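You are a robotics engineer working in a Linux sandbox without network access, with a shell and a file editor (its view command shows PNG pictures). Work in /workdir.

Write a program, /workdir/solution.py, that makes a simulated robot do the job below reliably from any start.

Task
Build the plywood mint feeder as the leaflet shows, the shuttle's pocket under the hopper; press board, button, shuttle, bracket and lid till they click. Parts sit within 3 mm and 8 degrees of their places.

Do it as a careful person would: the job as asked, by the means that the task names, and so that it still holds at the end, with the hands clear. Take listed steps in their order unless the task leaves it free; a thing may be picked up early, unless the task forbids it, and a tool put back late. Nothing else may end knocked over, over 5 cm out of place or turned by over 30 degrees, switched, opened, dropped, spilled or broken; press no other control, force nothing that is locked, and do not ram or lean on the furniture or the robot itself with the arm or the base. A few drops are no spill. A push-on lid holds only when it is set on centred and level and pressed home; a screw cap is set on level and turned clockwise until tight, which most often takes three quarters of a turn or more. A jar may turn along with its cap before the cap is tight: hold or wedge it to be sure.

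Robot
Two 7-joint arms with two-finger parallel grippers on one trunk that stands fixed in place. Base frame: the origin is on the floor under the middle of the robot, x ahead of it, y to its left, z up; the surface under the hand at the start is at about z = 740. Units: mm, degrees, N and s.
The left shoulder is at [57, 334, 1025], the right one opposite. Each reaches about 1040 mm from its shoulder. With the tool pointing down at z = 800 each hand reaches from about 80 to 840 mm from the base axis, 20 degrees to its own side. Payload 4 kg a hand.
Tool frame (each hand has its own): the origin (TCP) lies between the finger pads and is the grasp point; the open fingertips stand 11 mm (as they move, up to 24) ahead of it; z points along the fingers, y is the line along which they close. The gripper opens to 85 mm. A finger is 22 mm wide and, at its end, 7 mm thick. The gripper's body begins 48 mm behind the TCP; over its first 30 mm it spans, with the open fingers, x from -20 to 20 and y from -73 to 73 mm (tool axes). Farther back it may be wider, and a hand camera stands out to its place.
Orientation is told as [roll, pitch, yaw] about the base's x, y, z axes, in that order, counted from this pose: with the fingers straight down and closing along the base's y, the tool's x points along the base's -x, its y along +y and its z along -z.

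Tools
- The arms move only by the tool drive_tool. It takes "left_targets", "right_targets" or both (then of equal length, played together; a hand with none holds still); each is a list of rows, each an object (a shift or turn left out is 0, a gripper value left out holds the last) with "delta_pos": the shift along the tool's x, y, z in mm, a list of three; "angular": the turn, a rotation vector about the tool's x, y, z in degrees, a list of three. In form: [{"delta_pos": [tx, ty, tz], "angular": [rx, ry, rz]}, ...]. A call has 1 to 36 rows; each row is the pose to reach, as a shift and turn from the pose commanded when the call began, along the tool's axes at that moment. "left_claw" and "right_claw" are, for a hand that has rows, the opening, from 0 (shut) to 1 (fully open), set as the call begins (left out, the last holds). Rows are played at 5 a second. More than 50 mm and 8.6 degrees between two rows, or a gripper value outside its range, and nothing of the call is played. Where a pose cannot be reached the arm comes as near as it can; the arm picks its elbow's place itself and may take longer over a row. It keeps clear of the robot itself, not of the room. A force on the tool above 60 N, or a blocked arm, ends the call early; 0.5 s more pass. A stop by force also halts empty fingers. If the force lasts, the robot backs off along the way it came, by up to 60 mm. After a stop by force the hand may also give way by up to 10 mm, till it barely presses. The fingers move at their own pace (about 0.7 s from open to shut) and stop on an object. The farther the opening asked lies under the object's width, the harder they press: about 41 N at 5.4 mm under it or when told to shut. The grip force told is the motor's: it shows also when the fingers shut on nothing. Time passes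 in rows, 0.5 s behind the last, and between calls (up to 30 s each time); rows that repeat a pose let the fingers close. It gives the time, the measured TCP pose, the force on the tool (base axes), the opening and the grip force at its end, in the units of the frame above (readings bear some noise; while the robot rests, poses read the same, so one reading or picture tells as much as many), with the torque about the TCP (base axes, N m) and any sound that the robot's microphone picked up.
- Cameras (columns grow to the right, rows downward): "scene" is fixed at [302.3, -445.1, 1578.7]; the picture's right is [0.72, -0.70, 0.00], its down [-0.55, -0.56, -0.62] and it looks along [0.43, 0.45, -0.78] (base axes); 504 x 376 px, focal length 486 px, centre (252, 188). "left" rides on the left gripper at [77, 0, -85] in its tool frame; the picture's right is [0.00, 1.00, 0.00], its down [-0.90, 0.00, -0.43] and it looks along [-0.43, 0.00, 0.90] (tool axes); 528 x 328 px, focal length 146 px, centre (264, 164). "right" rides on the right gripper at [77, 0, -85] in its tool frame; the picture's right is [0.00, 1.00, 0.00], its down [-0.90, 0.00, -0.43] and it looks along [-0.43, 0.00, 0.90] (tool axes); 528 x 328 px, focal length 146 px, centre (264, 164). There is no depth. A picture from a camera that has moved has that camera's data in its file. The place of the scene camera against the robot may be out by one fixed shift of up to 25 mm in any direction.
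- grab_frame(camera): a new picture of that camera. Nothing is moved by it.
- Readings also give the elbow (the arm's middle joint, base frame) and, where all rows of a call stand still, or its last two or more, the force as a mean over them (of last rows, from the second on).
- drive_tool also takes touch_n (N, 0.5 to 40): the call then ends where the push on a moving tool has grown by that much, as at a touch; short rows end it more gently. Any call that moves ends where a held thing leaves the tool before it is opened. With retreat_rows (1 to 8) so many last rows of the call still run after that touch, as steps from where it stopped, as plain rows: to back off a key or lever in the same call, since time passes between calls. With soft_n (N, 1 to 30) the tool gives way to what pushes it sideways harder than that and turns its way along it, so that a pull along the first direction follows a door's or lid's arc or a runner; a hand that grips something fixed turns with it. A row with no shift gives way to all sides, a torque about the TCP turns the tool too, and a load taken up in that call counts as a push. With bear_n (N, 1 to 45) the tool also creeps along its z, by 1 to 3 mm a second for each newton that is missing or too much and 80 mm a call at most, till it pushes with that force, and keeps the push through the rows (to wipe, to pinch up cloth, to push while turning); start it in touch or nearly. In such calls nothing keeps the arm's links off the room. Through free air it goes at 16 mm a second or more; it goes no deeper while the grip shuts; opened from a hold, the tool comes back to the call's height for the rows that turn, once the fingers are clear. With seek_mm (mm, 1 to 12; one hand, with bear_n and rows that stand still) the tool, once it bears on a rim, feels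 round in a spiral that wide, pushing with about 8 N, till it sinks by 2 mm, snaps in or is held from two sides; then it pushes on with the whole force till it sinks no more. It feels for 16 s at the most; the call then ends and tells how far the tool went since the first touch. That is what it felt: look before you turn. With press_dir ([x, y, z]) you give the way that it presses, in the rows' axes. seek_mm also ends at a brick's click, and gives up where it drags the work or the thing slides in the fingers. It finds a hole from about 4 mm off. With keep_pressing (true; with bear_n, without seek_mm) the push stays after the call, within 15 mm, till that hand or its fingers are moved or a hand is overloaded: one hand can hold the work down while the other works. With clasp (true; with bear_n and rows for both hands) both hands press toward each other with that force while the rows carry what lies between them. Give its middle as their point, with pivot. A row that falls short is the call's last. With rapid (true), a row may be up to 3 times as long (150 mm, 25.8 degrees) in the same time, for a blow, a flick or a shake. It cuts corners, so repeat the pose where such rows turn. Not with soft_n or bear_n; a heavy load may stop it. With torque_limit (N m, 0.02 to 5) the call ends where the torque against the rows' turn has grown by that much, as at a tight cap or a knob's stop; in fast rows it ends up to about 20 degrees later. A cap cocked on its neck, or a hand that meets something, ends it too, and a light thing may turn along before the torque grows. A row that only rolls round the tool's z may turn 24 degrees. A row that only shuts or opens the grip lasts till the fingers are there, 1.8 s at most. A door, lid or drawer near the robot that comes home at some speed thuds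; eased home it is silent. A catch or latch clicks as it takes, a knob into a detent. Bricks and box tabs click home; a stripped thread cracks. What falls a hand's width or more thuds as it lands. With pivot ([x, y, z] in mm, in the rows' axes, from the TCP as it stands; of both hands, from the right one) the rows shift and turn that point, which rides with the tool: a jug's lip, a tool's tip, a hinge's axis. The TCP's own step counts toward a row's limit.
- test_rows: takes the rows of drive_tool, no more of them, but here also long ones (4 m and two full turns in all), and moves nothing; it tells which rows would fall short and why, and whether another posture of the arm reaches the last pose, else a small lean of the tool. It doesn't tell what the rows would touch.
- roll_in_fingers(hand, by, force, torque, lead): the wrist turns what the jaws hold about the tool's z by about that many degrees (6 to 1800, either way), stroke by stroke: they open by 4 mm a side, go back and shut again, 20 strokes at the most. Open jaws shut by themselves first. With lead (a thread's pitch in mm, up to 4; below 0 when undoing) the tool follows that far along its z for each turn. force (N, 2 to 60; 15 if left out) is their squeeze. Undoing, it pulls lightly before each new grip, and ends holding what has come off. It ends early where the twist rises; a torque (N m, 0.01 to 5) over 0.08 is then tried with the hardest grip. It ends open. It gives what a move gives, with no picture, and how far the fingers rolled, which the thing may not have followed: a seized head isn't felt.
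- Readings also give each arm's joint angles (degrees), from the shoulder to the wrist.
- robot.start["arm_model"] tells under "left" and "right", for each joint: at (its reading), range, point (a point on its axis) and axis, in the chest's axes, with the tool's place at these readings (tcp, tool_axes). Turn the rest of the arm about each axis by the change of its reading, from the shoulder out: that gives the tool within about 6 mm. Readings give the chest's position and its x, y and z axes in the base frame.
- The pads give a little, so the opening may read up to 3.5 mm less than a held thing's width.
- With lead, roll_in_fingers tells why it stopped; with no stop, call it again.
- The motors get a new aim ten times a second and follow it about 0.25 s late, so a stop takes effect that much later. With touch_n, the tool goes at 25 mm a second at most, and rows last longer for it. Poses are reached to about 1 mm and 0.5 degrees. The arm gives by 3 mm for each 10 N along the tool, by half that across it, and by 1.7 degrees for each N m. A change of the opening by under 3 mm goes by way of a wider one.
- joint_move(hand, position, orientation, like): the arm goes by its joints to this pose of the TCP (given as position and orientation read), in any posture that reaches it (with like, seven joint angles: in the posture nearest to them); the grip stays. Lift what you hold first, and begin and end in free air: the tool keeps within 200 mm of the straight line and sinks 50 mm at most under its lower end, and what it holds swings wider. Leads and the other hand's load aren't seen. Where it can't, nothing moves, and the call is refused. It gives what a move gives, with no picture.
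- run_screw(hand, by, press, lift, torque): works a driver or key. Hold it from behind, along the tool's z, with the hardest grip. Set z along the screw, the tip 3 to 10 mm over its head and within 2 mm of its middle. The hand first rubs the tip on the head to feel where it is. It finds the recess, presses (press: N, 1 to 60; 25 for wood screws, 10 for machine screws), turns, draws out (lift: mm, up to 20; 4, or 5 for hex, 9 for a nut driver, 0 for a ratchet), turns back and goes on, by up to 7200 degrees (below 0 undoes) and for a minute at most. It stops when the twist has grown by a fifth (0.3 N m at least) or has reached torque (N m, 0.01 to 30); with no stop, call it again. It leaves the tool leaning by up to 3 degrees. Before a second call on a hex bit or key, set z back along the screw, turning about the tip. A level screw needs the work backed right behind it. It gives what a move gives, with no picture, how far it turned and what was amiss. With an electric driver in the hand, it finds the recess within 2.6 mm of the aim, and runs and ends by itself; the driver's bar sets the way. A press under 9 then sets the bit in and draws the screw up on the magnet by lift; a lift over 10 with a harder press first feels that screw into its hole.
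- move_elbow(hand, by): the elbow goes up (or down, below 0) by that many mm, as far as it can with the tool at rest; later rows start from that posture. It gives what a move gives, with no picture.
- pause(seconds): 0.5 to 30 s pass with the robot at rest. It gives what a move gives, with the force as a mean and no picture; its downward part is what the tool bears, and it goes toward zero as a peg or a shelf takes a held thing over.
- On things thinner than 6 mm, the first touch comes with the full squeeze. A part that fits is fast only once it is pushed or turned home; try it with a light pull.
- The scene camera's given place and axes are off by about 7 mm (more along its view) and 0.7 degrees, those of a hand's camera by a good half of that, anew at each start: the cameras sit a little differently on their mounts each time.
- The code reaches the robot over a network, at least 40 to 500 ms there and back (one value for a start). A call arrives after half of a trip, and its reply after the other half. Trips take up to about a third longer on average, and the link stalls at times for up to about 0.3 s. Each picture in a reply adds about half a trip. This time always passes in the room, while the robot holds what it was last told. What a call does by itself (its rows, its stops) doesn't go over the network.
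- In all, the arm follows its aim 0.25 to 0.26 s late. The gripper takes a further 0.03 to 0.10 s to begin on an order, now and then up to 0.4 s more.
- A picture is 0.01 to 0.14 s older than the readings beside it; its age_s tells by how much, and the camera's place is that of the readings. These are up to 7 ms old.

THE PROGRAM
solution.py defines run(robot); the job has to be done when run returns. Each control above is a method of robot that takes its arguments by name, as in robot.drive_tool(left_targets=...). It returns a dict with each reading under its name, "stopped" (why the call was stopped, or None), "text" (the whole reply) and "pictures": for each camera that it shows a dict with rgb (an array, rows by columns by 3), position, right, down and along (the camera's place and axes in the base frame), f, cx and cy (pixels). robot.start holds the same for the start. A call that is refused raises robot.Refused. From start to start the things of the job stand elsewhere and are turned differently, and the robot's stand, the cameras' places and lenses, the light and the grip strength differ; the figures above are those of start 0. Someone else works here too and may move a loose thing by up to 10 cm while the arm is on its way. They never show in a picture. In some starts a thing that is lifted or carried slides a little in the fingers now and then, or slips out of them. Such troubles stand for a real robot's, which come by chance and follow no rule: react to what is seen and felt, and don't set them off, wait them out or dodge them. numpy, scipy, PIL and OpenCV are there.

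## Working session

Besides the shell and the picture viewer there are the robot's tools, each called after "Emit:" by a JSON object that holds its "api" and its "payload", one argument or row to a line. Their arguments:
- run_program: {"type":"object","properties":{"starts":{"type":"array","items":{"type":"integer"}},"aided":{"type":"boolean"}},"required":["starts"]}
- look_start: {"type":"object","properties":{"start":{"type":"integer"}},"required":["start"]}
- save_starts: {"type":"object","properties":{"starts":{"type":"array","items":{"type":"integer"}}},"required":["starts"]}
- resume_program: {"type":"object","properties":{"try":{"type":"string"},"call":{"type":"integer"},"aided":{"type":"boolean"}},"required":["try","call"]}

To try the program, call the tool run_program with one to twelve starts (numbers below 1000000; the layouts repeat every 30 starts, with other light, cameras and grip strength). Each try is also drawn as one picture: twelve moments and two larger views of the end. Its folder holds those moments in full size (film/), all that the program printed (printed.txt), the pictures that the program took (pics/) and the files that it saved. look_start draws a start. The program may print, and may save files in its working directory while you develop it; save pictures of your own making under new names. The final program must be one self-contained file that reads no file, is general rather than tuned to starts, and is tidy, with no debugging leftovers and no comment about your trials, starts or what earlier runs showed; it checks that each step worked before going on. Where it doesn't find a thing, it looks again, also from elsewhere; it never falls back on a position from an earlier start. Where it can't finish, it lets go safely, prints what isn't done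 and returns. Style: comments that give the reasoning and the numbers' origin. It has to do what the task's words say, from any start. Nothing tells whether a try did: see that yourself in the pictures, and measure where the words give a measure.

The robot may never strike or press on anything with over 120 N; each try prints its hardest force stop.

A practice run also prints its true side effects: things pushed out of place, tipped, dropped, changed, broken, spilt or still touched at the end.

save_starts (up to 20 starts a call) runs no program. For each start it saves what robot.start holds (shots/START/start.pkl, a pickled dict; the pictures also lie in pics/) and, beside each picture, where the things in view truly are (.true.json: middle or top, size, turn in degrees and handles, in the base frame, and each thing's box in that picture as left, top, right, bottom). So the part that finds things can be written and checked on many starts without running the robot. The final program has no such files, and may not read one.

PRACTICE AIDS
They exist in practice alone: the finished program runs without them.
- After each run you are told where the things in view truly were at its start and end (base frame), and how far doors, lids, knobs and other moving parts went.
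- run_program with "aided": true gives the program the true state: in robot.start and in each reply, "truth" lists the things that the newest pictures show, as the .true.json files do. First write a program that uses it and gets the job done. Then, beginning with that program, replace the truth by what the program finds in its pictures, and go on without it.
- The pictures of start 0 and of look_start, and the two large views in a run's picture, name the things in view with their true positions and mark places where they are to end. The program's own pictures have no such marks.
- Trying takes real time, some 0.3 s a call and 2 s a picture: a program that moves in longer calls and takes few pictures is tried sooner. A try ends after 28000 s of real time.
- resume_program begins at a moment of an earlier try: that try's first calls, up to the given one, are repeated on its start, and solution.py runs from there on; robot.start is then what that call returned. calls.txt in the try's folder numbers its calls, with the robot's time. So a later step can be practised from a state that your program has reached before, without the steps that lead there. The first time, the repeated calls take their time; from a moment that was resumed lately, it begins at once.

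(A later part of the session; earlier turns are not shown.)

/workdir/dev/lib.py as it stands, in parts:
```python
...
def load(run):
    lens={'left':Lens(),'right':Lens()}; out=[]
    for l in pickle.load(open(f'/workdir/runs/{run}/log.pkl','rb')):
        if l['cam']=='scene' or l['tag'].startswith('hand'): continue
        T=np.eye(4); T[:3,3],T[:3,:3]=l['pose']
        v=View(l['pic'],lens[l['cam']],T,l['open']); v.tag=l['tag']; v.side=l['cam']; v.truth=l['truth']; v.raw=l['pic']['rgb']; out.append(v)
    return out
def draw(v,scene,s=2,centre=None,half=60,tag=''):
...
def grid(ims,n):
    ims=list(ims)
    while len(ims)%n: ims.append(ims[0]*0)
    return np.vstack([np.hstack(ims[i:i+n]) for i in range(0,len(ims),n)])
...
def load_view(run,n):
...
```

```bash
cd /workdir && sed -n 380,740p src/g_job.py
```

```text
                return self.set_down(move.arm, move.goal, stays)
        raise Trouble(f"there is no way to take the {kind.name}")

    def put_away(self, arm):
        thing, kind = arm.held, arm.held.kind
        for rest in (kind.rests[0], thing.pose):
            places = spare_places([arm], thing, room_needed(kind, rest is kind.rests[0]), self.things, self.area)
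            goal = best_drop(arm, [(cost, place @ kind.grounded(rest)) for cost, place in places], self.things)
            if goal is not None:
                return self.set_down(arm, goal, rest is kind.rests[0])
        raise Trouble(f"there is no place for the {kind.name}")

    def carry_base(self, places):
        """Sets the base down at the best of the places, which come with their costs, if there is a way."""
        move = best_move(self.proper_takes(self.base), lambda _: places, self.things)
        if move:
            self.take(move)
            self.shaken = any(part.kind not in FAST for part in self.built)
            self.set_down(move.arm, move.goal, True)
        return move is not None

    def fetch_base(self):
        """Brings the base to where both hands reach all of it, if it isn't there and there is room. If it
        lies on something, any other place is better."""
        places = base_places(self.arms, self.base, self.things, self.area)
        self.base_handy = any(pose is self.base.pose for _, pose in places) or self.carry_base(places[:200])
        if not self.base_handy and is_raised(self.base.pose):
            self.move_aside(self.base, [])

    # --- Building ---

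    def missing_clicks(self):
        clicking = sum(step.click_point is not None and step.part is not None for step in self.steps)
        return clicking - self.sounds["snap"] + self.sounds["pop"] - self.unheard

    def track_base(self, views):
        others = self.others(self.base)
        pose = fit(BASE.shape, self.base.pose, views, (3, 3, 0, 0, 0, 2), bodies(others))
        worth = merit(BASE, pose, views, others)
        dbg(f"  base {worth:.2f} shift {(pose - self.base.pose)[:2, 3]} turn {wrap(heading(pose) - heading(self.base.pose)):.2f} {dbg_off(BASE, pose)}")  #D
        if worth < 0.5:  # the base is large and sharp, and gets over 0.6 in its right place
            self.base.lost = True
            raise Trouble("the base is not where it was")
        self.put(self.base, pose)

    def seats(self, step):
        """The poses in the base's frame at which the step's part is right."""
        seat = step.seat
        if step.host:
            play = step.host.part.seat @ inv(step.host.seat)
            seat = shift(*(apply(play, seat[:3, 3]) - seat[:3, 3])[:2]) @ seat
        return [seat @ twin for twin in twins(step.kind)]

    def misfit(self, step, pose):
        """How far that pose is from the step's seat, as a share of the 3 mm and 8 degrees allowed."""
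        local, centre = inv(self.base.pose) @ pose, step.kind.shape.centre
        angle = min(gap(local, seat)[1] for seat in self.seats(step)) if step.kind.folds else lean(local)
        return max(np.linalg.norm(apply(local, centre) - apply(self.seats(step)[0], centre)) / 3, angle / 8)

    def insert(self, arm, step, seat, beside):
        """Sets the held part on its seat, or that far beside it, and tells whether it went in.

        5 N seats a part that is over its place, and is too little to shove the base or to turn the part
        in the fingers. Only a part that has entered and has yet to click is pressed harder. What the
        bracket bears is not pressed at all, since that levers it off its pegs: it drops the last 3 mm.
        """
        thing = arm.held

        def at(height):
            return self.base.pose @ shift(*beside, height) @ seat @ inv(arm.grip)

        def height():
            return thing.pose[2, 3] - TABLE - seat[2, 3]

        def tell(what, reply=None):  #D
            dbg(f"  {what}: {(inv(self.base.pose @ seat) @ thing.pose)[:3, 3]} {rotvec(inv(self.base.pose @ seat) @ thing.pose)} F {arm.force} o {arm.opening} {dbg_extra(reply)}")  #D

        if self.missing_clicks() > 0:
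            raise Trouble("a part has popped out")
        snaps = self.sounds["snap"]
        self.go(arm, at(step.depth + 16))
        view = arm.look()
        if not self.track_grip(arm, view):
            raise Trouble(f"the {step.kind.name} is not between the pads as it should be")
        self.track_base([view])
        arm.settle(at(step.depth + 3.5), 0.5, arm.grip[:3, 3])
        tell("settled")  #D
        if step.host:
            arm.follow([shift(z=3 - height()) @ arm.pose] * 2, 0.8, touch_n=2)
            tell("lowered", dbg_last())  #D
        for force, seconds in () if step.host else ((5, 3), (10, 1.6), (16, 1.2)):
            arm.press(force, seconds)
            tell(f"{force} N", dbg_last())  #D
            step.clicked = self.sounds["snap"] > snaps
            if step.clicked or step.click_point is None or height() > step.depth - 1.5:
                break
        return step.clicked or -4 < height() < step.depth / 2 + 0.5

    def side_views(self, arm):
        """Views from where the hand is and from 90 mm beside that, which together give heights to 1 mm."""
        poses = [shift(z=rise) @ arm.pose @ shift(y=side) for rise in (15, 50, 90) for side in (-90, 90)]
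        costs = [pose_cost(arm, shift(z=-12) @ pose, arm.opening, self.things) + pose[2, 3] / 50 for pose in poses]
        views = [arm.look()]
        if min(costs) < np.inf and arm.route(arm.pose, poses[np.argmin(costs)], self.things):
            self.go(arm, poses[np.argmin(costs)])
            views.append(arm.look())
        return views

    def accept(self, step, thing, pose):
        """Notes a part as built in. Its seat sets its height and keeps it level; the rest is play."""
        local = inv(self.base.pose) @ pose
        middle = apply(local, step.kind.shape.centre)
        seat = shift(z=step.seat[2, 3]) @ turn(z=heading(local) * bool(step.kind.folds))
        thing.seat = shift(*(middle - apply(seat, step.kind.shape.centre))[:2]) @ seat
        thing.pose, thing.lost, step.part = self.base.pose @ thing.seat, False, thing

    def install(self, arm, step):
        """Puts the held part in, lets go of it and looks whether it is in its place."""
        thing = arm.held
        goal = best_drop(arm, [(0, self.base.pose @ seat) for seat in self.seats(step)], self.things)
        if goal is None:
            raise Trouble(f"the {arm.side} hand can't bring the {thing.kind.name} to its place")
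        seat = inv(self.base.pose) @ goal
        if not any(self.insert(arm, step, seat, beside) for beside in FEELING):
            self.shaken = True
            raise Trouble(f"the {thing.kind.name} did not go into its place")
        self.let_go(arm)
        self.put(thing, self.base.pose @ seat)
        if step.clicked:
            self.accept(step, thing, thing.pose)
        views = self.side_views(arm)
        self.track_base(views)
        pose, worth = refit(thing.kind, self.base.pose @ seat, views, self.others(thing), True, 1.5)
        dbg(f"  seated {thing.kind.name} {worth:.2f} misfit {self.misfit(step, pose):.2f} {(inv(self.base.pose @ seat) @ pose)[:3, 3]} {rotvec(inv(self.base.pose @ seat) @ pose)} {dbg_off(thing.kind, pose)} {dbg_off(thing.kind, self.base.pose @ seat)}")  #D
        for view in views:  #D
            dbg_view(self, view, "seated", [(thing.kind.shape, pose)], bodies(self.others(thing)))  #D
        if worth > EXPECTED and self.misfit(step, pose) < SEATED:
            self.accept(step, thing, pose)
        elif not step.clicked:
            thing.lost = True
            raise Trouble(f"the {thing.kind.name} does not look right in its place")

    def prod_plan(self, step):
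        """The (arm, pose) that presses a part home, and one that first holds its host down from the
        side, if it has a host and there is room for both hands. Either may be None."""
        point, tilts = apply(step.part.pose, step.click_point), (-35, -20, 0, 20, 35)
        if step.host:
            hold = apply(step.host.part.pose, step.host.click_point)
            for helper, brace in prod_poses(self.arms, hold, self.things, (-45, 45))[:12]:
                things = [*self.things, hand_at(brace, 0)]
                for arm, tool in prod_poses([self.partner(helper)], point, things, tilts)[:1]:
                    uncrossed = arm.sign * (arm.posture(tool)[0] - helper.posture(brace)[0])[1] > 150
                    if uncrossed and arm.route(arm.parking, shift(z=25) @ tool, things):
                        return (arm, tool), (helper, brace)
        return next(iter(prod_poses(self.arms, point, self.things, tilts)), None), None

    def prod(self, step):
        """Presses on a part with shut fingertips, harder and harder till it clicks, unless it is covered."""
        prod, brace = self.prod_plan(step)
        if not prod:
            return
        arm, tool = prod
        if brace:
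            self.go(brace[0], shift(z=25) @ brace[1], 0)
            brace[0].settle(shift(z=6) @ brace[1], 1.2)
            brace[0].press(12, 2, keep_pressing=True)
            dbg(f"brace {brace[0].side} {brace[1][:3, 2]} {(brace[0].pose - brace[1])[:3, 3]} {brace[0].force} {dbg_extra(dbg_last())}")  #D
        (self.travel if brace else self.go)(arm, shift(z=25) @ tool, 0)
        arm.settle(shift(z=6) @ tool, 1.2)
        snaps, missed = self.sounds["snap"], False
        for force in (4, 10, 16):
            if self.sounds["snap"] == snaps and not missed:
                arm.press(force, 2)
                missed = arm.pose[2, 3] < tool[2, 3] - 10  # even the button gives less than that
                dbg(f"prod {step.kind.name} {arm.side} {force} N {(arm.pose - tool)[:3, 3]} {arm.force} {dbg_extra(dbg_last())}")  #D
        step.clicked |= self.sounds["snap"] > snaps
        arm.follow([shift(z=25) @ arm.pose], 12)
        if brace:
            self.park(arm)
            brace[0].follow([shift(z=25) @ brace[0].pose], 12)
        if missed:
            step.undo()
            raise Trouble(f"the {step.kind.name} was not there to be pressed")

    def press_home(self):
        """Presses on the clicking parts till as many have snapped as are built in: first on those that
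        have not clicked yet. What pops out is most likely the bracket, also while the lid is pressed."""
        steps = [step for step in self.steps if step.part and step.click_point]
        bracket = [step for step in steps if step.kind is BRACKET]
        for step in [step for step in steps if not step.clicked] + bracket + steps[::-1] + bracket:
            if self.missing_clicks() > 0:
                self.prod(step)
        self.unheard += self.missing_clicks()  # this also keeps a late click from counting for the next part

    def holds_for(self, step, thing, base_pose):
        """The holds with which the thing could go from the mat to its seat, if the base were at that pose."""
        others = [other for other in self.others(thing) if other is not self.base and other.seat is None]
        others += [Thing(BASE, base_pose)] + [Thing(part.kind, base_pose @ part.seat) for part in self.built]
        goals = [base_pose @ seat for seat in self.seats(step)[:step.kind.folds or 1]]
        return holds_at(self.arms, step.kind, goals, others)

    def prepare(self, step, thing):
        """Lays a part out anew that can't go to its seat from how it lies. If no hold would do, as may be
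        with a wall that lies flat, it is the base that has to be moved."""
        holds = self.holds_for(step, thing, self.base.pose)
        if not holds and not self.on_feeder(thing) and self.proper_takes(self.base):
            places = (place for place in base_places(self.arms, self.base, self.things, self.area)[:400]
                      if self.holds_for(step, thing, place[1]))
            if self.carry_base(list(itertools.islice(places, 20))):
                return
        self.move_aside(thing, holds)

    def build(self, step):
        """One try at a step: the part goes into its place, or first to where it can be taken upright."""
        if self.holder and self.holder.held.kind is step.kind:
            return self.install(self.holder, step)
        parts = [thing for thing in self.loose_parts if thing.kind is step.kind]
        for part in parts:
            if self.misfit(step, part.pose) < SEATED:  # it was lost from sight, and is in its place after all
                return self.accept(step, part, part.pose)
        if self.strays:  # they go first, from the top down
            parts = [max(self.strays, key=lambda thing: thing.middle[2])]
        elif not self.base_handy and step.kind in (BOARD, BUTTON, CUP):  # later on it carries loose parts
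            self.fetch_base()
        if parts[0].kind is not step.kind:
            return self.move_aside(parts[0], [])
        goals = [(0, self.base.pose @ seat) for seat in self.seats(step)]
        moves = sorted((move for part in parts for move in self.proper_takes(part)), key=lambda move: move.cost)
        move = best_move([move for move in moves if builds_with(step.kind, move.held)], lambda _: goals, self.things)
        if not move:
            return self.prepare(step, moves[0].thing if moves else parts[0])
        self.take(move)
        self.install(move.arm, step)

    def inspect(self):
        """Looks the feeder over. A part that is not seen in its place, though it should show, is put in again."""
        views = self.look_from(self.stations_round(self.base.middle))
        self.track_base(views)
        self.shaken = False
        for view in views:  #D
            dbg_view(self, view, "inspect", [], bodies(self.things))  #D
        gone, covered = [], FAST if self.strays else ()  # these lie lowest, and get their turn once it is cleared
        for step in (step for step in self.steps if step.part and step.kind not in covered):
            part, others = step.part, self.others(step.part)
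            pose, worth = refit(step.kind, part.pose, views, others, True, 1.5)
            showing = sum(len(view.edges(*part.body, bodies(others), 2)[0]) for view in views)
            dbg(f"  inspect {step.kind.name} {worth:.2f} misfit {self.misfit(step, pose):.2f} showing {showing} {dbg_off(step.kind, pose)}")  #D
            absent = worth < EXPECTED and showing > 100 and step.kind not in FAST  # fewer points tell too little
            if absent or worth > 0.45 and self.misfit(step, pose) > 1.5:
                gone.append(step.kind.name)
                step.undo()
        if gone:
            raise Trouble(f"the {' and the '.join(gone)} came out of place")

    # --- When things go wrong ---

    def lift_hands(self):
        for arm in self.arms:
            if arm.twisted:
                arm.untwist()
            elif arm.pose[2, 3] < self.safe_height(arm):
                arm.follow([shift(z=self.safe_height(arm) - arm.pose[2, 3]) @ arm.pose], 15)

    def recover(self):
        """Lifts the hands, puts down what they hold and finds what is lost. If it is only the base that
        has moved, a part may stay in the hand. What has come down near the feeder may have struck it."""
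        self.lift_hands()
        if self.base.lost:
            self.find_again(self.base)
            self.base_handy, self.shaken = False, bool(self.built)
        elif self.holder:
            self.put_away(self.holder)
        for thing in self.kit:
            if thing.lost and thing.kind.pinches:
                self.shaken |= self.at_feeder(thing)
                self.find_again(thing)

    def persist(self, action):
        """Does the action, after setting right what went wrong with it, till it gets through."""
        troubles = collections.Counter()
        while True:
            try:
                if troubles or any(thing.lost and thing.kind.pinches for thing in self.kit):
                    self.recover()
                return action()
            except Trouble as trouble:
                troubles[str(trouble)] += 1
                self.troubles += 1
                if troubles[str(trouble)] > 5 or self.troubles > 30:
                    raise
                print(f"Trying again: {trouble}.")
                dbg(f"TROUBLE {trouble}")  #D

    def advance(self):
        """One try at the first step that is still to be done, once those before it are sound."""
        if not self.holder:
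            if is_raised(self.base.pose):
                return self.fetch_base()
            if self.shaken:
                self.inspect()
            if not self.strays:  # else the fingers may not get at what has popped out
                self.press_home()
        self.build(self.undone[0])

    def work(self):
        """Does the steps. The last look at the feeder may undo one, which is then done again."""
        while self.undone:
            step = self.undone[0]
            step.tries += 1
            if step.tries > 14:
                raise Trouble(f"the {step.kind.name} has been tried too often")
            self.persist(self.advance)
            if not self.undone:
                self.unheard = min(self.unheard, 0)  # a last try for those
                self.persist(self.press_home)
                self.persist(self.inspect)

    def stand_down(self):
        """Lets go of what is held, on the mat if it can, and takes both hands out of the way."""
        with contextlib.suppress(Trouble):
            self.lift_hands()
            if self.holder:
                self.put_away(self.holder)
        with contextlib.suppress(Trouble):
            if arm := self.holder:
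                arm.follow([shift(z=TABLE - arm.pose[2, 3]) @ arm.pose], 10, touch_n=3)
                self.let_go(arm)
        for arm in self.arms:
            with contextlib.suppress(Trouble):
                self.park(arm)

    def report(self):
        if self.undone:
            print("Not put in: " + ", ".join(step.kind.name for step in self.undone) + ".")
        elif self.missing_clicks() + self.unheard > 0:
            print("All parts are in their places, but not every click was heard.")
        else:
            print("The feeder is built.")


def run(robot):
    """Builds the feeder. However that ends, the hands are emptied and taken clear, and the state is told."""
    job = Job(robot)
    dbg_start(job)  #D
    try:
        job.get_ready()
        job.survey()
        job.work()
    except Trouble as trouble:
        print(f"Giving up: {trouble}.")
    finally:
        job.stand_down()
        job.report()
    dbg_final(job)  #D
```

```bash
cd /workdir && cat src/a_geom.py && cat dev/lib.py && cat dev/w1.py
```

```text
"""Builds the plywood mint feeder with two arms and their hand cameras.

Every thing on the mat has a small solid model. The models are matched to the pictures, first by
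colour and then by their edges, and the same models keep the hands clear of the work.

The hands look the mat over and bring the base to where both of them reach it. Then the parts go in
in the leaflet's order: board, button, cup, servo, walls, deck, shuttle, bracket, tube and lid. Each
is looked at before it is taken, in the fingers and in its place, and the clicks are counted by ear.
What has been moved or has slipped is looked for, stood up again if need be, and put in anew.
"""
import collections
import contextlib
import functools
import itertools
import math

import cv2
import numpy as np
from scipy import ndimage
from scipy.spatial import ConvexHull
from scipy.spatial.transform import Rotation

# ---------------------------------------------------------------------------
# Poses: 4 x 4 matrices, in mm and degrees
# ---------------------------------------------------------------------------

UP = np.array([0.0, 0.0, 1.0])
TOOL_DOWN = np.diag([-1.0, 1.0, -1.0, 1.0])  # the tool at orientation [0, 0, 0]


def shift(x=0.0, y=0.0, z=0.0):
    pose = np.eye(4)
    pose[:3, 3] = x, y, z
    return pose


def turn(x=0.0, y=0.0, z=0.0):
    """The rotation with this rotation vector."""
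    pose = np.eye(4)
    pose[:3, :3] = cv2.Rodrigues(np.radians([x, y, z]))[0]
    return pose


def twist(six):
    return shift(*six[:3]) @ turn(*six[3:6])


def inv(pose):
    out = np.eye(4)
    out[:3, :3] = pose[:3, :3].T
    out[:3, 3] = -pose[:3, :3].T @ pose[:3, 3]
    return out


def apply(pose, points):
    return np.asarray(points, float) @ pose[:3, :3].T + pose[:3, 3]


def rotvec(pose):
    return Rotation.from_matrix(pose[:3, :3]).as_rotvec(degrees=True)


def gap(a, b):
    """Distance and angle between two poses."""
    return np.linalg.norm(a[:3, 3] - b[:3, 3]), np.linalg.norm(rotvec(inv(a) @ b))


def heading(pose):
    return math.degrees(math.atan2(pose[1, 0], pose[0, 0]))


def lean(pose):
    """Angle between the pose's z and the vertical."""
    return math.degrees(math.acos(np.clip(pose[2, 2], -1, 1)))


def wrap(angle):
    return (angle + 180.0) % 360.0 - 180.0


def unit(v):
    return v / np.maximum(np.linalg.norm(v, axis=-1, keepdims=True), 1e-9)


def swing(a, b):
    """The shortest rotation that takes the unit vector a to b."""
    axis = np.cross(a, b)
    if np.linalg.norm(axis) < 1e-6:
        axis = np.cross(a, np.eye(3)[np.argmin(np.abs(a))])
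    return turn(*(unit(axis) * math.degrees(math.acos(np.clip(np.dot(a, b), -1, 1)))))


def between(a, b, share):
    """The pose that share of the way from a to b."""
    out = a @ turn(*(rotvec(inv(a) @ b) * share))
    out[:3, 3] = a[:3, 3] + share * (b[:3, 3] - a[:3, 3])
    return out


# ---------------------------------------------------------------------------
# Shapes: convex solids with convex holes, which rays can be cast at
# ---------------------------------------------------------------------------

MAT, WOOD, BURNT, ORANGE, RED, WHITE, BLUE, GREEN, BLACK, STEEL, GREY, GLASS, HAND = range(13)


def circle(radius, x=0.0, y=0.0, corners=24):
    """A polygon with the circle's mean radius."""
    angles = 2 * np.pi * np.arange(corners) / corners
    radius = radius * (1 + (np.pi / corners) ** 2 / 3)
    return np.c_[x + radius * np.cos(angles), y + radius * np.sin(angles)]


def rectangle(length, width, x=0.0, y=0.0, radius=0.0):
    points = []
    for k, (sx, sy) in enumerate(((1, 1), (-1, 1), (-1, -1), (1, -1))):
        for angle in np.radians(90 * k + np.linspace(0, 90, 5)) if radius else [0.0]:
            points.append((x + sx * (length / 2 - radius) + radius * np.cos(angle),
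                           y + sy * (width / 2 - radius) + radius * np.sin(angle)))
    return np.array(points)


class Solid:
    """A convex outline (anticlockwise) drawn from z0 to z1, where it may have become another."""

    def __init__(self, outline, z0, z1, material=MAT, upper=None, side=None, holes=(), pose=None):
        pose = np.eye(4) if pose is None else pose
        count = len(outline)
        low = apply(pose, np.c_[outline, np.full(count, z0)])
        high = apply(pose, np.c_[outline if upper is None else upper, np.full(count, z1)])
        low_next, high_next = np.roll(low, -1, 0), np.roll(high, -1, 0)
        sides = unit(np.cross(low_next - low + high_next - high, high - low))
        top = np.tile(pose[:3, 2], (count, 1))
        self.normals = np.r_[sides, -top[:1], top[:1]]
        self.offsets = (self.normals * np.r_[low, low[:1], high[:1]]).sum(1)
        self.side = material if side is None else side
        self.materials = np.r_[np.full(count, self.side), material, material]
        self.corners = np.r_[low, high]
        self.centre = self.corners.mean(0)
        self.radius = np.linalg.norm(self.corners - self.centre, axis=1).max()
        self.holes = holes
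        # An edge is its two ends and the normals of the two faces that meet in it.
        self.edges = np.concatenate([np.stack([low, low_next, sides, -top], 1),
                                     np.stack([high, high_next, sides, top], 1),
                                     np.stack([low, high, sides, np.roll(sides, 1, 0)], 1)])
        for hole in holes:
            edges = hole.edges.copy()
            edges[:, 2] *= -1
            edges[2 * len(edges) // 3:, 3] *= -1
            self.edges = np.r_[self.edges, edges]

    def span(self, origin, rays):
        """Where the rays enter and leave the convex body, and through which faces."""
        rate = rays @ self.normals.T
        rate[np.abs(rate) < 1e-9] = 1e-9
        reach = (self.offsets - self.normals @ origin) / rate
        entry, leave = np.where(rate < 0, reach, -1e9), np.where(rate > 0, reach, 1e9)
        face_in, face_out, rows = entry.argmax(1), leave.argmin(1), np.arange(len(rays))
        return entry[rows, face_in], leave[rows, face_out], face_in, face_out

    def cast(self, origin, rays):
        near, far, face, _ = self.span(origin, rays)
        normal, material = self.normals[face], self.materials[face]
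        for hole in self.holes:
            hole_near, hole_far, _, face = hole.span(origin, rays)
            through = (hole_near <= near + 1e-3) & (hole_far > near)
            near = np.where(through, hole_far + 1e-3, near)
            normal[through], material[through] = -hole.normals[face[through]], self.side
        return np.where((near < far) & (near > 0), near, np.inf), normal, material

    def depth_of(self, points):
        """How far the points lie outside (below 0: inside); holes count as filled."""
        return (points @ self.normals.T - self.offsets).max(1)

    def buries(self, points):
        """Which points lie over 2 mm deep in the material."""
        return np.all([self.depth_of(points) < -2] + [hole.depth_of(points) > 2 for hole in self.holes], axis=0)


class Shape:
    """Solids that together make one rigid body."""

    def __init__(self, *solids):
        self.solids = solids
        self.edges = np.concatenate([s.edges for s in solids])
        self.corners = np.concatenate([s.corners for s in solids])
        self.low, self.high = self.corners.min(0), self.corners.max(0)
        self.centre = (self.low + self.high) / 2
        self.radius = np.linalg.norm(self.corners - self.centre, axis=1).max()

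    def depth_of(self, points):
        return np.min([solid.depth_of(points) for solid in self.solids], axis=0)

    def boxes(self, points, margin=0.0):
        """Which points lie in its bounding box, widened by the margin."""
        return ((points > self.low - margin) & (points < self.high + margin)).all(1)

    def surface(self, spacing):
        """Points on the surface; `spacing` tells how far apart, for a solid of a given radius."""
        points = [self.corners]
        for solid in self.solids:
            step = spacing(solid.radius)
            for a, b, c in solid.corners[ConvexHull(solid.corners).simplices]:
                count = int(max(np.linalg.norm(b - a), np.linalg.norm(c - a)) / step * 2) + 2
                s, t = np.mgrid[0:1:count * 1j, 0:1:count * 1j].reshape(2, -1, 1)
                face = (a + s * (b - a) + t * (c - a))[(s + t <= 1.001).ravel()]
                points.append(face[np.unique(np.round(face / step), axis=0, return_index=True)[1]])
        points = np.concatenate(points)
        return points[np.unique(np.round(points / (0.75 * spacing(0))), axis=0, return_index=True)[1]]

    def skin(self):
        """Points close enough that nothing 6 mm thick passes between them."""
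        return self.surface(lambda radius: 4.0 if radius < 30 else 6.0 if radius < 50 else 8.0)

    def fine_skin(self):
        return self.surface(lambda _: 2.0)


def cast(scene, origin, rays):
    """First hits of unit rays in a list of (shape, pose): distance, normal, material, list index."""
    distance, normal = np.full(len(rays), np.inf), np.tile(UP, (len(rays), 1))
    material, owner = np.full(len(rays), MAT), np.full(len(rays), -1)

    def aimed_at(body, start, directions):
        towards = body.centre - start
        return towards @ towards - np.maximum(directions @ towards, 0) ** 2 <= body.radius ** 2

    for index, (shape, pose) in enumerate(scene):
        start, local = apply(inv(pose), origin), rays @ pose[:3, :3]
        if not aimed_at(shape, start, local).any():
            continue
        for solid in shape.solids:
            rows = np.flatnonzero(aimed_at(solid, start, local))
            if len(rows):
                far, faces, stuff = solid.cast(start, local[rows])
                first = far < distance[rows]
                rows = rows[first]
                distance[rows], normal[rows] = far[first], faces[first] @ pose[:3, :3].T
                material[rows], owner[rows] = stuff[first], index
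    return distance, normal, material, owner
import pickle,json,time,os,sys,glob
def _src(parts):
    s=''.join(open(f'/workdir/src/{p}.py').read() for p in parts)
    return s
exec(_src(sorted(os.path.basename(f)[:-3] for f in glob.glob('/workdir/src/?_*.py'))))
np.set_printoptions(precision=2,suppress=True,linewidth=200)
def load(run):
    lens={'left':Lens(),'right':Lens()}; out=[]
    for l in pickle.load(open(f'/workdir/runs/{run}/log.pkl','rb')):
        if l['cam']=='scene' or l['tag'].startswith('hand'): continue
        T=np.eye(4); T[:3,3],T[:3,:3]=l['pose']
        v=View(l['pic'],lens[l['cam']],T,l['open']); v.tag=l['tag']; v.side=l['cam']; v.truth=l['truth']; v.raw=l['pic']['rgb']; out.append(v)
    return out
def draw(v,scene,s=2,centre=None,half=60,tag=''):
    im=cv2.resize(np.clip(v.rgb[:,:,::-1],0,255).astype('u1'),None,fx=s,fy=s,interpolation=cv2.INTER_CUBIC).copy()
    for i,(sh,T) in enumerate(scene):
        P,a,off,cl=v.edges(sh,T,scene[:i]+scene[i+1:],2)
        for p,o,c in zip(v.project(P),off,cl): cv2.circle(im,tuple(((p+.5)*s).astype(int)),0,(255,255,0) if c*np.exp(-o*o)>.4 else (255,0,255),-1)
    if centre is not None:
        c=(np.clip(v.project(np.array(centre)),0,v.size)*s).astype(int); b=int(half*s); im=cv2.copyMakeBorder(im,b,b,b,b,0)[c[1]:c[1]+2*b,c[0]:c[0]+2*b]
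    im=np.ascontiguousarray(im); cv2.putText(im,tag or getattr(v,'tag',''),(3,12),0,0.45,(0,255,255),1)
    return im
def grid(ims,n):
    ims=list(ims)
    while len(ims)%n: ims.append(ims[0]*0)
    return np.vstack([np.hstack(ims[i:i+n]) for i in range(0,len(ims),n)])
NAMES={'feeder base':BASE,'micro servo':SERVO,'catch cup':CUP,'feeder wall':WALL,'feeder deck':DECK,'hopper tube':TUBE,'feeder controller board':BOARD,'feed button':BUTTON,'mint shuttle':SHUTTLE,'hopper bracket':BRACKET,'hopper lid':LID,'feeder leaflet':LEAFLET}
def truth_pose(t,sign=-1):
    k=NAMES[t['name']]
    return shift(*t['centre'])@turn(z=t['yaw'])@turn(y=sign*t['tilt'])@shift(*-k.shape.centre)
KINDS={k.name:k for k in(LEAFLET,BASE,DECK,WALL,RACK,BOARD,STAND,CUP,TUBE,SHUTTLE,BRACKET,BUTTON,LID,SERVO,PAD)}
def load_view(run,n):
    d=pickle.load(open(glob.glob(f'/workdir/runs/{run}/v{n:03d}_*.pkl')[0],'rb'))
    v=View.__new__(View); v.lens=Lens(); v.lens.area=AREA; v.lens.error=d['error']; v.tool=d['tool']; v.stated=d['stated']; v.blinds=[s.corners for s in hand_shape(int(np.clip(d['opening'],0,85))).solids]
    v.focal,v.middle=d['focal'],d['middle']; v.rgb=np.float32(d['rgb']); v.size=np.array(v.rgb.shape[1::-1]); v.claims={}
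    v.things=[]
    for name,pose,seat in d['things']:
        t=Thing(KINDS[name]); t.pose,t.seat,t.lost=pose,seat,False; v.things.append(t)
    v.truth=d['truth']; v.poses=d['poses']; v.tag=f'{run}:{n}'; v.d=d
    return v
def dummy_arms(s=0):
    class R: pass
    r=R(); r.start=pickle.load(open(f'/workdir/shots/{s}/start.pkl','rb')); return [Arm(r,s,collections.Counter()) for s in ('left','right')]
AREA=(MAP_X>285)&(MAP_X<1010)&(np.abs(MAP_Y)<600)
def last_view(run): return int(sorted(glob.glob(f'/workdir/runs/{run}/v*.pkl'))[-1].split('/v')[-1][:3])
def top_map(things,path='/tmp/a.png',extra=()):
    h=height_map(things); im=cv2.applyColorMap(np.uint8(np.clip((h-TABLE)*2+(h>TABLE+.5)*60,0,255)),cv2.COLORMAP_TURBO)[::-1,::-1]
    im=cv2.resize(im,None,fx=2,fy=2,interpolation=0)
    for t in things: cv2.putText(im,t.kind.name[:7],(int((760-t.middle[1])/2),int((1160-t.middle[0])/2)),0,.35,(255,255,255),1)
    return im
def job_from(run,n):
    """a Job with the beliefs of a saved view, and no robot"""
    v=load_view(run,n)
    class R: pass
    r=R(); r.start=pickle.load(open('/workdir/shots/0/start.pkl','rb')); job=Job(r); job.area=AREA
    for a in job.arms: a.pose=a.parking
    for name,pose,seat in v.d['things']:
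        t=next(t for t in job.kit if t.kind.name==name and t.lost); t.pose,t.seat,t.lost=pose,seat,False
        if seat is not None: min((s for s in job.steps if s.kind is t.kind),key=lambda s:gap(s.seat,seat)[0]).part=t
    return job
exec(open('/workdir/dev/lib.py').read())
import re
cases=[]
for f in sorted(glob.glob('/workdir/runs/0[23]*/log.txt')):
    run=f.split('/')[-2]; L=open(f).read().split('\n'); last=None
    for i,l in enumerate(L):
        m=re.search(r'find again (deck|wall) ([\d.]+)',l)
        if not m or i+1>=len(L): continue
        vs=re.findall(r'\(v(\d+)\)',L[i+1])[:3]
        if len(vs)<3: continue
        try: v=load_view(run,int(vs[0]))
        except Exception as e: continue
        base=[t for t in v.things if t.kind is BASE]
        if not base or not v.truth: continue
        known=[t.middle for t in v.things if t.kind.name==m[1]]
        ts=[t for t in v.truth if t['name']=='feeder '+m[1] and all(np.linalg.norm(k-t['centre'])>12 for k in known)]
        ts=[t for t in ts if np.linalg.norm((t['centre']-base[0].middle)[:2])<125]
        if not ts: continue
        t=ts[0]; key=(m[1],tuple(np.round(np.array(t['centre'])/4)))
        if key==last: continue
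        if np.linalg.norm((v.tool[:3,3]-t['centre'])[:2])>150: continue
        last=key; cases.append((run,[int(x) for x in vs],m[1],t,float(m[2])))
        print(run,vs,m[1],t['centre'],t['tilt'],m[2],l[l.find('<T'):][:40])
pickle.dump(cases,open('/workdir/dev/w1.pkl','wb'))
```

```bash
cd /workdir && cat src/b_parts.py
```

```text
# ---------------------------------------------------------------------------
# The kit. Sizes are measured from close pictures of the parts, to about 0.3 mm. Each frame has
# its origin in the part's foot and its axes along those of the finished feeder.
# ---------------------------------------------------------------------------

ON_EDGE = turn(*[120 / 3 ** 0.5] * 3)  # draws an outline in the y-z plane, and its depth along x


def rod(radius, z0, z1, material=MAT, x=0.0, y=0.0, **more):
    return Solid(circle(radius, x, y, 24 if radius > 4 else 12), z0, z1, material, **more)


def block(length, width, z0, z1, material=MAT, x=0.0, y=0.0, radius=0.0, **more):
    return Solid(rectangle(length, width, x, y, radius), z0, z1, material, **more)


def outline_round(*point_lists):
    points = np.concatenate(point_lists)
    return points[ConvexHull(points).vertices]


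def arc(radius, first, last, count, x=0.0, y=0.0):
    angles = np.radians(np.linspace(first, last, count))
    return np.c_[x + radius * np.cos(angles), y + radius * np.sin(angles)]


GOOD, FAIR, POOR = 0.0, 1.5, 3.0  # what counts against a pinch


class Pinch:
    """Where the pads may close on a part: the middle between them, the line and the width.

    The fingertips go `depth` past the middle. With no line, any line across the part's z will do.
    A `thin` wall is squeezed with about half of the full force.
    """

    def __init__(self, middle, line, width, depth, cost=GOOD, thin=False):
        self.middle, self.width, self.depth = np.array(middle, float), width, depth
        self.line = None if line is None else np.array(line, float)
        self.cost, self.thin = cost, thin


class Kind:
    """A sort of thing: its shape, the colour that it is found by and how it can be gripped.

    `folds` is 0 for a round thing, 2 for one that is the same after a half turn, else 1.
    """

    def __init__(self, name, shape, colour, folds=1, pinches=(), rests=()):
        self.name, self.shape, self.colour, self.folds = name, shape, colour, folds
        self.pinches = pinches
        self.rests = rests or [np.eye(4)]  # as it is laid out; first, as on the bare mat

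    def filling(self):
        """Points spread evenly through it."""
        steps = [np.linspace(a, b, 25) for a, b in zip(self.shape.low, self.shape.high)]
        cells = np.stack(np.meshgrid(*steps), -1).reshape(-1, 3)
        return cells[self.shape.depth_of(cells) < 0]

    def weight(self):
        """Where its weight is, roughly."""
        return self.filling.mean(0)

    def falls(self):
        """The other ways it can come to lie: on the faces of its hull that its weight is over."""
        shape, weight = self.shape, self.weight
        faces = ConvexHull(shape.corners).equations
        heights = -(faces[:, :3] @ weight + faces[:, 3])
        downs, poses = [-UP], []
        for face, height in sorted(zip(faces, heights), key=lambda pair: pair[1]):
            down = face[:3]
            turns = range(0, 360, 360 // self.folds if self.folds else 5)
            same = np.array([apply(turn(z=angle), down) for angle in turns])
            if (faces[:, :3] @ (weight + height * down) + faces[:, 3]).max() < 0.05 \
                    and (same @ np.array(downs).T).max() < math.cos(math.radians(20)):
                downs.append(down)
                poses.append(shift(z=-face[3]) @ swing(down, -UP))
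        return poses

    def leans(self):
        """Attitudes all round, some 30 degrees apart, for a thing that has fallen against another."""
        spins = range(0, 360 // self.folds if self.folds else 1, 45)
        return [self.grounded(turn(y=angle) @ turn(z=spin))
                for angle in (25, 50, 75, 105, 130, 155) for spin in spins]

    def grounded(self, pose):
        """That attitude, with the middle over the origin and the lowest point at z = 0."""
        lowest = apply(pose, self.shape.corners)[:, 2].min()
        return shift(*-apply(pose, self.shape.centre)[:2], -lowest) @ pose


X_LINE, Y_LINE = (1, 0, 0), (0, 1, 0)

BASE = Kind("base", Shape(
    block(190, 140, 0, 15, WOOD, radius=8, side=BURNT,
          holes=[block(6.4, 32.4, 4, 15, x=x, y=34) for x in (-76, 76)]),
    rod(21, 15, 17, ORANGE, -31, 22, holes=[rod(19.3, 15, 17, x=-31, y=22)]),
    rod(15, 15, 25, BLACK, 52, -36, holes=[rod(10.8, 15, 25, x=52, y=-36)]),
    block(29, 18, 15, 59, ORANGE, 5.5, 53, holes=[block(24.5, 14, 49, 59, x=5.5, y=53)]),
    *[rod(radius, z0, z1, BLACK, x, y) for x in (-69, -7) for y in (-20, -52)
      for radius, z0, z1 in ((3.5, 15, 19), (1.3, 19, 23))]),
    WOOD, pinches=[Pinch((5.5, 53, 42), Y_LINE, 18, 12), Pinch((5.5, 53, 42), X_LINE, 29, 12, FAIR)])

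BOARD = Kind("board", Shape(
    block(72, 54, 0, 1.6, BLACK,
          holes=[rod(2.1, 0, 1.6, x=x, y=y) for x in (-31, 31) for y in (-16, 16)]),
    block(15.4, 12, 1.6, 8.2, STEEL, -29.8, -1.6),
    *[block(46.6, 6, 1.6, 10, BLACK, y=y) for y in (-23.8, 23.8)]),
    BLACK, pinches=[Pinch((x, 0, 4), Y_LINE, 54, 4, FAIR if x else GOOD) for x in (0, -16, 16)])

BUTTON = Kind("button", Shape(
    rod(10, 0, 10, BLACK), rod(15.3, 10, 17.6, BLACK), rod(11.6, 17.6, 20.5, RED),
    Solid(circle(11.6), 20.5, 23, RED, upper=circle(5))),
    RED, 0, [Pinch((0, 0, 14), None, 30.6, 2.5)])

# The glossy rim is as pale as the mat, and the edge of the floor inside never shows.
CUP = Kind("cup", Shape(
    Solid(circle(18), 0, 24.5, GREEN, upper=circle(21.9),
          holes=[Solid(circle(1), 2, 24.5, upper=circle(20.6))]),
    rod(22.3, 24.5, 30, MAT, side=GREEN, holes=[rod(20.6, 24.5, 30)])),
    GREEN, 0, [Pinch((0, 0, 26), None, 44.7, 6, thin=True)])

SERVO = Kind("servo", Shape(
    block(22.5, 12, 0, 22, BLUE), block(32, 12, 16.2, 18.1, BLUE),
    rod(5, 22, 29.5, BLUE, -5.5), rod(2.3, 29.5, 34, WHITE, -5.5)),
    BLUE, pinches=[Pinch((0, 0, 17), Y_LINE, 12, 4.5), Pinch((0, 0, 17), X_LINE, 32, 4.5, FAIR)])

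WALL = Kind("wall", Shape(
    Solid(rectangle(58, 58, 0, 40), -3, 3, WOOD, side=BURNT, pose=ON_EDGE,
          holes=[rod(11, -3, 3, y=40, pose=ON_EDGE)]),
    Solid(outline_round(rectangle(20, 6, 0, 72), rectangle(15.5, 9, 0, 73.5)), -3, 3, WOOD,
          side=BURNT, pose=ON_EDGE),
    Solid(rectangle(32, 11, 0, 5.5), -3, 3, WOOD, side=BURNT, pose=ON_EDGE)),
    WOOD, 2, [Pinch((0, 0, 62), X_LINE, 6, 8), Pinch((0, 0, 54), Y_LINE, 58, 8, FAIR)],
    # It can't stand on its tab, but does in the rack, whose slots end 4 mm over the mat.
    rests=[shift(z=3) @ turn(y=90), shift(z=4)])

DECK = Kind("deck", Shape(
    block(176, 58, 0, 6, WOOD, radius=5, side=BURNT,
          holes=[block(6.6, 20.6, 0, 6, x=-76), block(6.6, 20.6, 0, 6, x=76),
                 rod(12.5, 0, 6, x=-22, y=-4), rod(7, 0, 6, y=19)]),
    *[rod(2.9, 6, 14, WOOD, 58, y, side=BURNT) for y in (5, -13)]),
    WOOD, pinches=[Pinch((x, 0, 3), Y_LINE, 58, 5, FAIR if x else GOOD) for x in (0, -20, 20, -45, 45)],
    # It may lie on its 12 mm stand, or hang off it with an end or with a long side.
    rests=[np.eye(4), shift(z=12), shift(z=9) @ turn(y=6), shift(z=9) @ turn(y=-6),
           shift(z=10) @ turn(x=19), shift(z=10) @ turn(x=-19)])

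SHUTTLE = Kind("shuttle", Shape(
    Solid(outline_round(arc(15.3, -148, -54, 9, 22, -23), arc(47.3, -46.3, 34.4, 14),
                        arc(7.8, 115, 210, 8)), 0, 4.8, WHITE, holes=[rod(11.7, 0, 4.8, x=22, y=-23)]),
    rod(7.4, 4.8, 17.6, WHITE)),
    WHITE, pinches=[Pinch((0, 0, 12), None, 15, 5.5)])

BRACKET = Kind("bracket", Shape(
    rod(17.5, 7, 21, ORANGE, holes=[rod(15.5, 8, 21), rod(11.7, 7, 8.01)]),
    block(16, 34, 0, 20, ORANGE, 36, radius=2, holes=[rod(3.2, 0, 20, x=36, y=y) for y in (-9, 9)]),
    block(14, 14, 7, 16, ORANGE, 22.5)),
    ORANGE, pinches=[Pinch((36, 0, 12), Y_LINE, 34, 5.5)],
    rests=[shift(z=-4.4) @ turn(y=-8.5), np.eye(4)])  # the ring's weight tips it off its block

TUBE = Kind("tube", Shape(rod(14, 0, 60, GLASS), rod(14, 60, 71.5, GREEN), rod(14, 71.5, 85, GLASS)),
            GREEN, 0, [Pinch((0, 0, z), None, 28, 12, cost, True) for z, cost in ((62, GOOD), (45, FAIR))])

LID = Kind("lid", Shape(rod(16.7, 0, 11.8, RED)), RED, 0, [Pinch((0, 0, 6), None, 33.5, 5, thin=True)])

# Things that are no part of the feeder, and stay where they are.
LEAFLET = Kind("leaflet", Shape(
    Solid(np.array([(-96.0, 0), (96, 0), (39, 265)]), -210, 210, WHITE, pose=ON_EDGE)), WHITE)
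RACK = Kind("rack", Shape(block(100, 68, 0, 15, GREY, radius=5)), GREY, 2)
STAND = Kind("deck stand", Shape(block(10, 38, 0, 12, GREY, -50), block(10, 38, 0, 12, GREY, 50),
                                 block(90, 12, 0, 4, GREY)), GREY, 2)
PAD = Kind("bracket pad", Shape(block(26, 26, 0, 6.5, GREY)), GREY, 2)


# ---------------------------------------------------------------------------
# The hand, in its tool frame: the data sheet's figures, the rest measured from the other camera
# ---------------------------------------------------------------------------

def tip_reach(opening):
    """How far the fingertips stand ahead of the TCP: 11 mm open and 24 shut, on a 57 mm link."""
    return math.sqrt(57.15 ** 2 - (opening / 2 - 5.5) ** 2) - 32.6


@functools.lru_cache(None)
def hand_shape(opening):
    """The hand at a whole number of mm of opening. The first four solids are the two fingers."""
    inner, tip = opening / 2, tip_reach(opening)
    knee = (inner + 31, tip - 46)
    outer = math.hypot(60, 0.45 * inner)  # the outer links' elbows spread from 60 to 63 mm
    fingers, links = [], []
    for side in (1, -1):
        def plate(half, *corners):
            return Solid(outline_round(np.array(corners) * (side, 1)), -half, half, HAND, pose=ON_EDGE)

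        fingers += [plate(11, (inner, tip), (inner + 7.5, tip), (inner + 7.5, tip - 38), (inner, tip - 38)),
                    plate(11, (inner + 7.5, tip - 6), (inner + 14, tip - 8), (inner + 14, tip - 38),
                          (inner + 7.5, tip - 38))]
        links += [plate(14, (inner, tip - 38), (inner + 16, tip - 38), knee, (inner + 31, tip - 58),
                        (inner + 2, tip - 52)),
                  plate(20, (inner + 2, tip - 46), (inner + 16, tip - 44), (22, -78), (6, -84)),
                  plate(13, knee, (inner + 35, tip - 54), (outer + 6, -92), (30, -100),
                        (inner + 18, tip - 54))]
    palm = np.array([(20.0, -48), (-20, -48), (-41, -78), (-38, -100), (38, -100), (41, -78)])
    return Shape(*fingers, *links, Solid(outline_round(palm), -21, 21, HAND, pose=ON_EDGE),
                 rod(39, -190, -98, HAND), block(28, 36, -128, -78, HAND, -44))


# These ride behind or round the camera, so they are in the way but never in its picture.
WRIST = Shape(block(66, 46, -128, -79, HAND, 69), block(50, 112, -192, -124, HAND, 61),
              rod(47, -340, -190, HAND))
```

```bash
cd /workdir && cat > /tmp/v1.py <<'EOF'
exec(open('/workdir/dev/lib.py').read())
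cases=pickle.load(open('/workdir/dev/w1.pkl','rb'))
for i,(run,vs,name,t,m) in enumerate(cases):
    print(i,run,vs,name,np.round(t['centre']),round(t['yaw']),round(t['tilt']),m)
ims=[]
for i,(run,vs,name,t,m) in enumerate(cases):
    if m<0.3 and len(ims)<18:
        for n in vs:
            v=load_view(run,n); ims.append(draw(v,[],2,t['centre'],90,f'{i} {run}:{n}'))
cv2.imwrite('/tmp/a.png',grid(ims,6))
print(cases[0][3])
EOF
OMP_NUM_THREADS=1 python3 /tmp/v1.py; nproc
```

```text
0 022_start2 [70, 71, 72] deck [501. -29. 783.] -110 21 0.47
1 023_start3 [51, 52, 53] wall [498.  71. 790.] -180 15 0.79
2 023_start4 [44, 45, 46] wall [631. 114. 779.] -90 0 0.76
3 023_start9 [56, 57, 58] wall [530.  76. 790.] -91 15 0.83
4 023_start9 [69, 70, 71] wall [535. -75. 783.] -90 0 0.85
5 024_start10 [32, 33, 34] wall [477.  45. 760.] -38 87 0.17
6 024_start10 [75, 76, 77] wall [552. -34. 783.] -58 0 0.16
7 024_start11 [43, 44, 45] wall [477.  39. 782.] 180 71 0.66
8 024_start17 [69, 70, 71] wall [505.  46. 776.] -92 74 0.71
9 024_start19 [67, 68, 69] wall [537.  -7. 802.] -54 10 0.62
10 024_start19 [80, 81, 82] wall [403.  86. 769.] -75 90 0.49
11 024_start19 [111, 112, 113] deck [448. -16. 828.] 120 6 0.88
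12 024_start19 [188, 189, 190] deck [461.  25. 781.] 140 15 0.1
13 024_start19 [206, 207, 208] deck [452. -11. 812.] 122 43 0.76
14 024_start19 [213, 214, 215] deck [495.   2. 783.] 143 22 0.13
15 024_start19 [238, 239, 240] deck [487.  15. 774.] 161 4 0.0
16 024_start19 [252, 253, 254] deck [452. -11. 812.] 123 43 0.76
17 024_start19 [259, 260, 261] deck [476.  19. 774.] 163 4 0.31
18 024_start19 [291, 292, 293] deck [425.  43. 772.] 155 11 0.83
19 024_start19 [302, 303, 304] deck [452. -11. 812.] 123 44 0.74
20 024_start19 [309, 310, 311] deck [463.  11. 783.] 149 29 0.15
21 024_start19 [331, 332, 333] deck [474.  18. 791.] 155 90 0.06
22 024_start4 [84, 85, 86] wall [616. -50. 794.] -91 0 0.6
23 024_start4 [102, 103, 104] deck [614.  -1. 820.] -90 0 0.84
24 024_start6 [60, 61, 62] wall [497.  75. 783.] 180 0 0.74
25 024_start6 [68, 69, 70] deck [421.  75. 820.] 0 0 0.86
26 028_start65 [37, 38, 39] deck [454. -92. 755.] 99 17 0.78
27 029_start92 [87, 88, 89] wall [574.  57. 783.] -90 0 0.64
28 029_start92 [109, 110, 111] deck [578. -16. 829.] -87 0 0.89
29 030_start92 [76, 77, 78] wall [574. -80. 758.] 13 90 0.92
30 030_start92 [96, 97, 98] deck [ 513. -102.  769.] -103 154 0.94
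31 030_start92 [104, 105, 106] deck [ 517. -103.  769.] -94 160 0.91
32 039_start354 [1, 2, 3] deck [482. -35. 783.] -154 5 0.81
33 039_start354 [16, 17, 18] deck [451.  -8. 761.] -142 144 0.82
34 039_start354 [23, 24, 25] deck [435.  39. 747.] -132 0 0.73
35 039_start354 [31, 32, 33] deck [493. -29. 787.] -161 35 0.2
{'name': 'feeder deck', 'centre': [501.0, -29.0, 783.0], 'size': [176.0, 58.0, 14.0], 'yaw': -110.0, 'tilt': 21, 'foot_top_z': [765.0, 802.0]}
2
```

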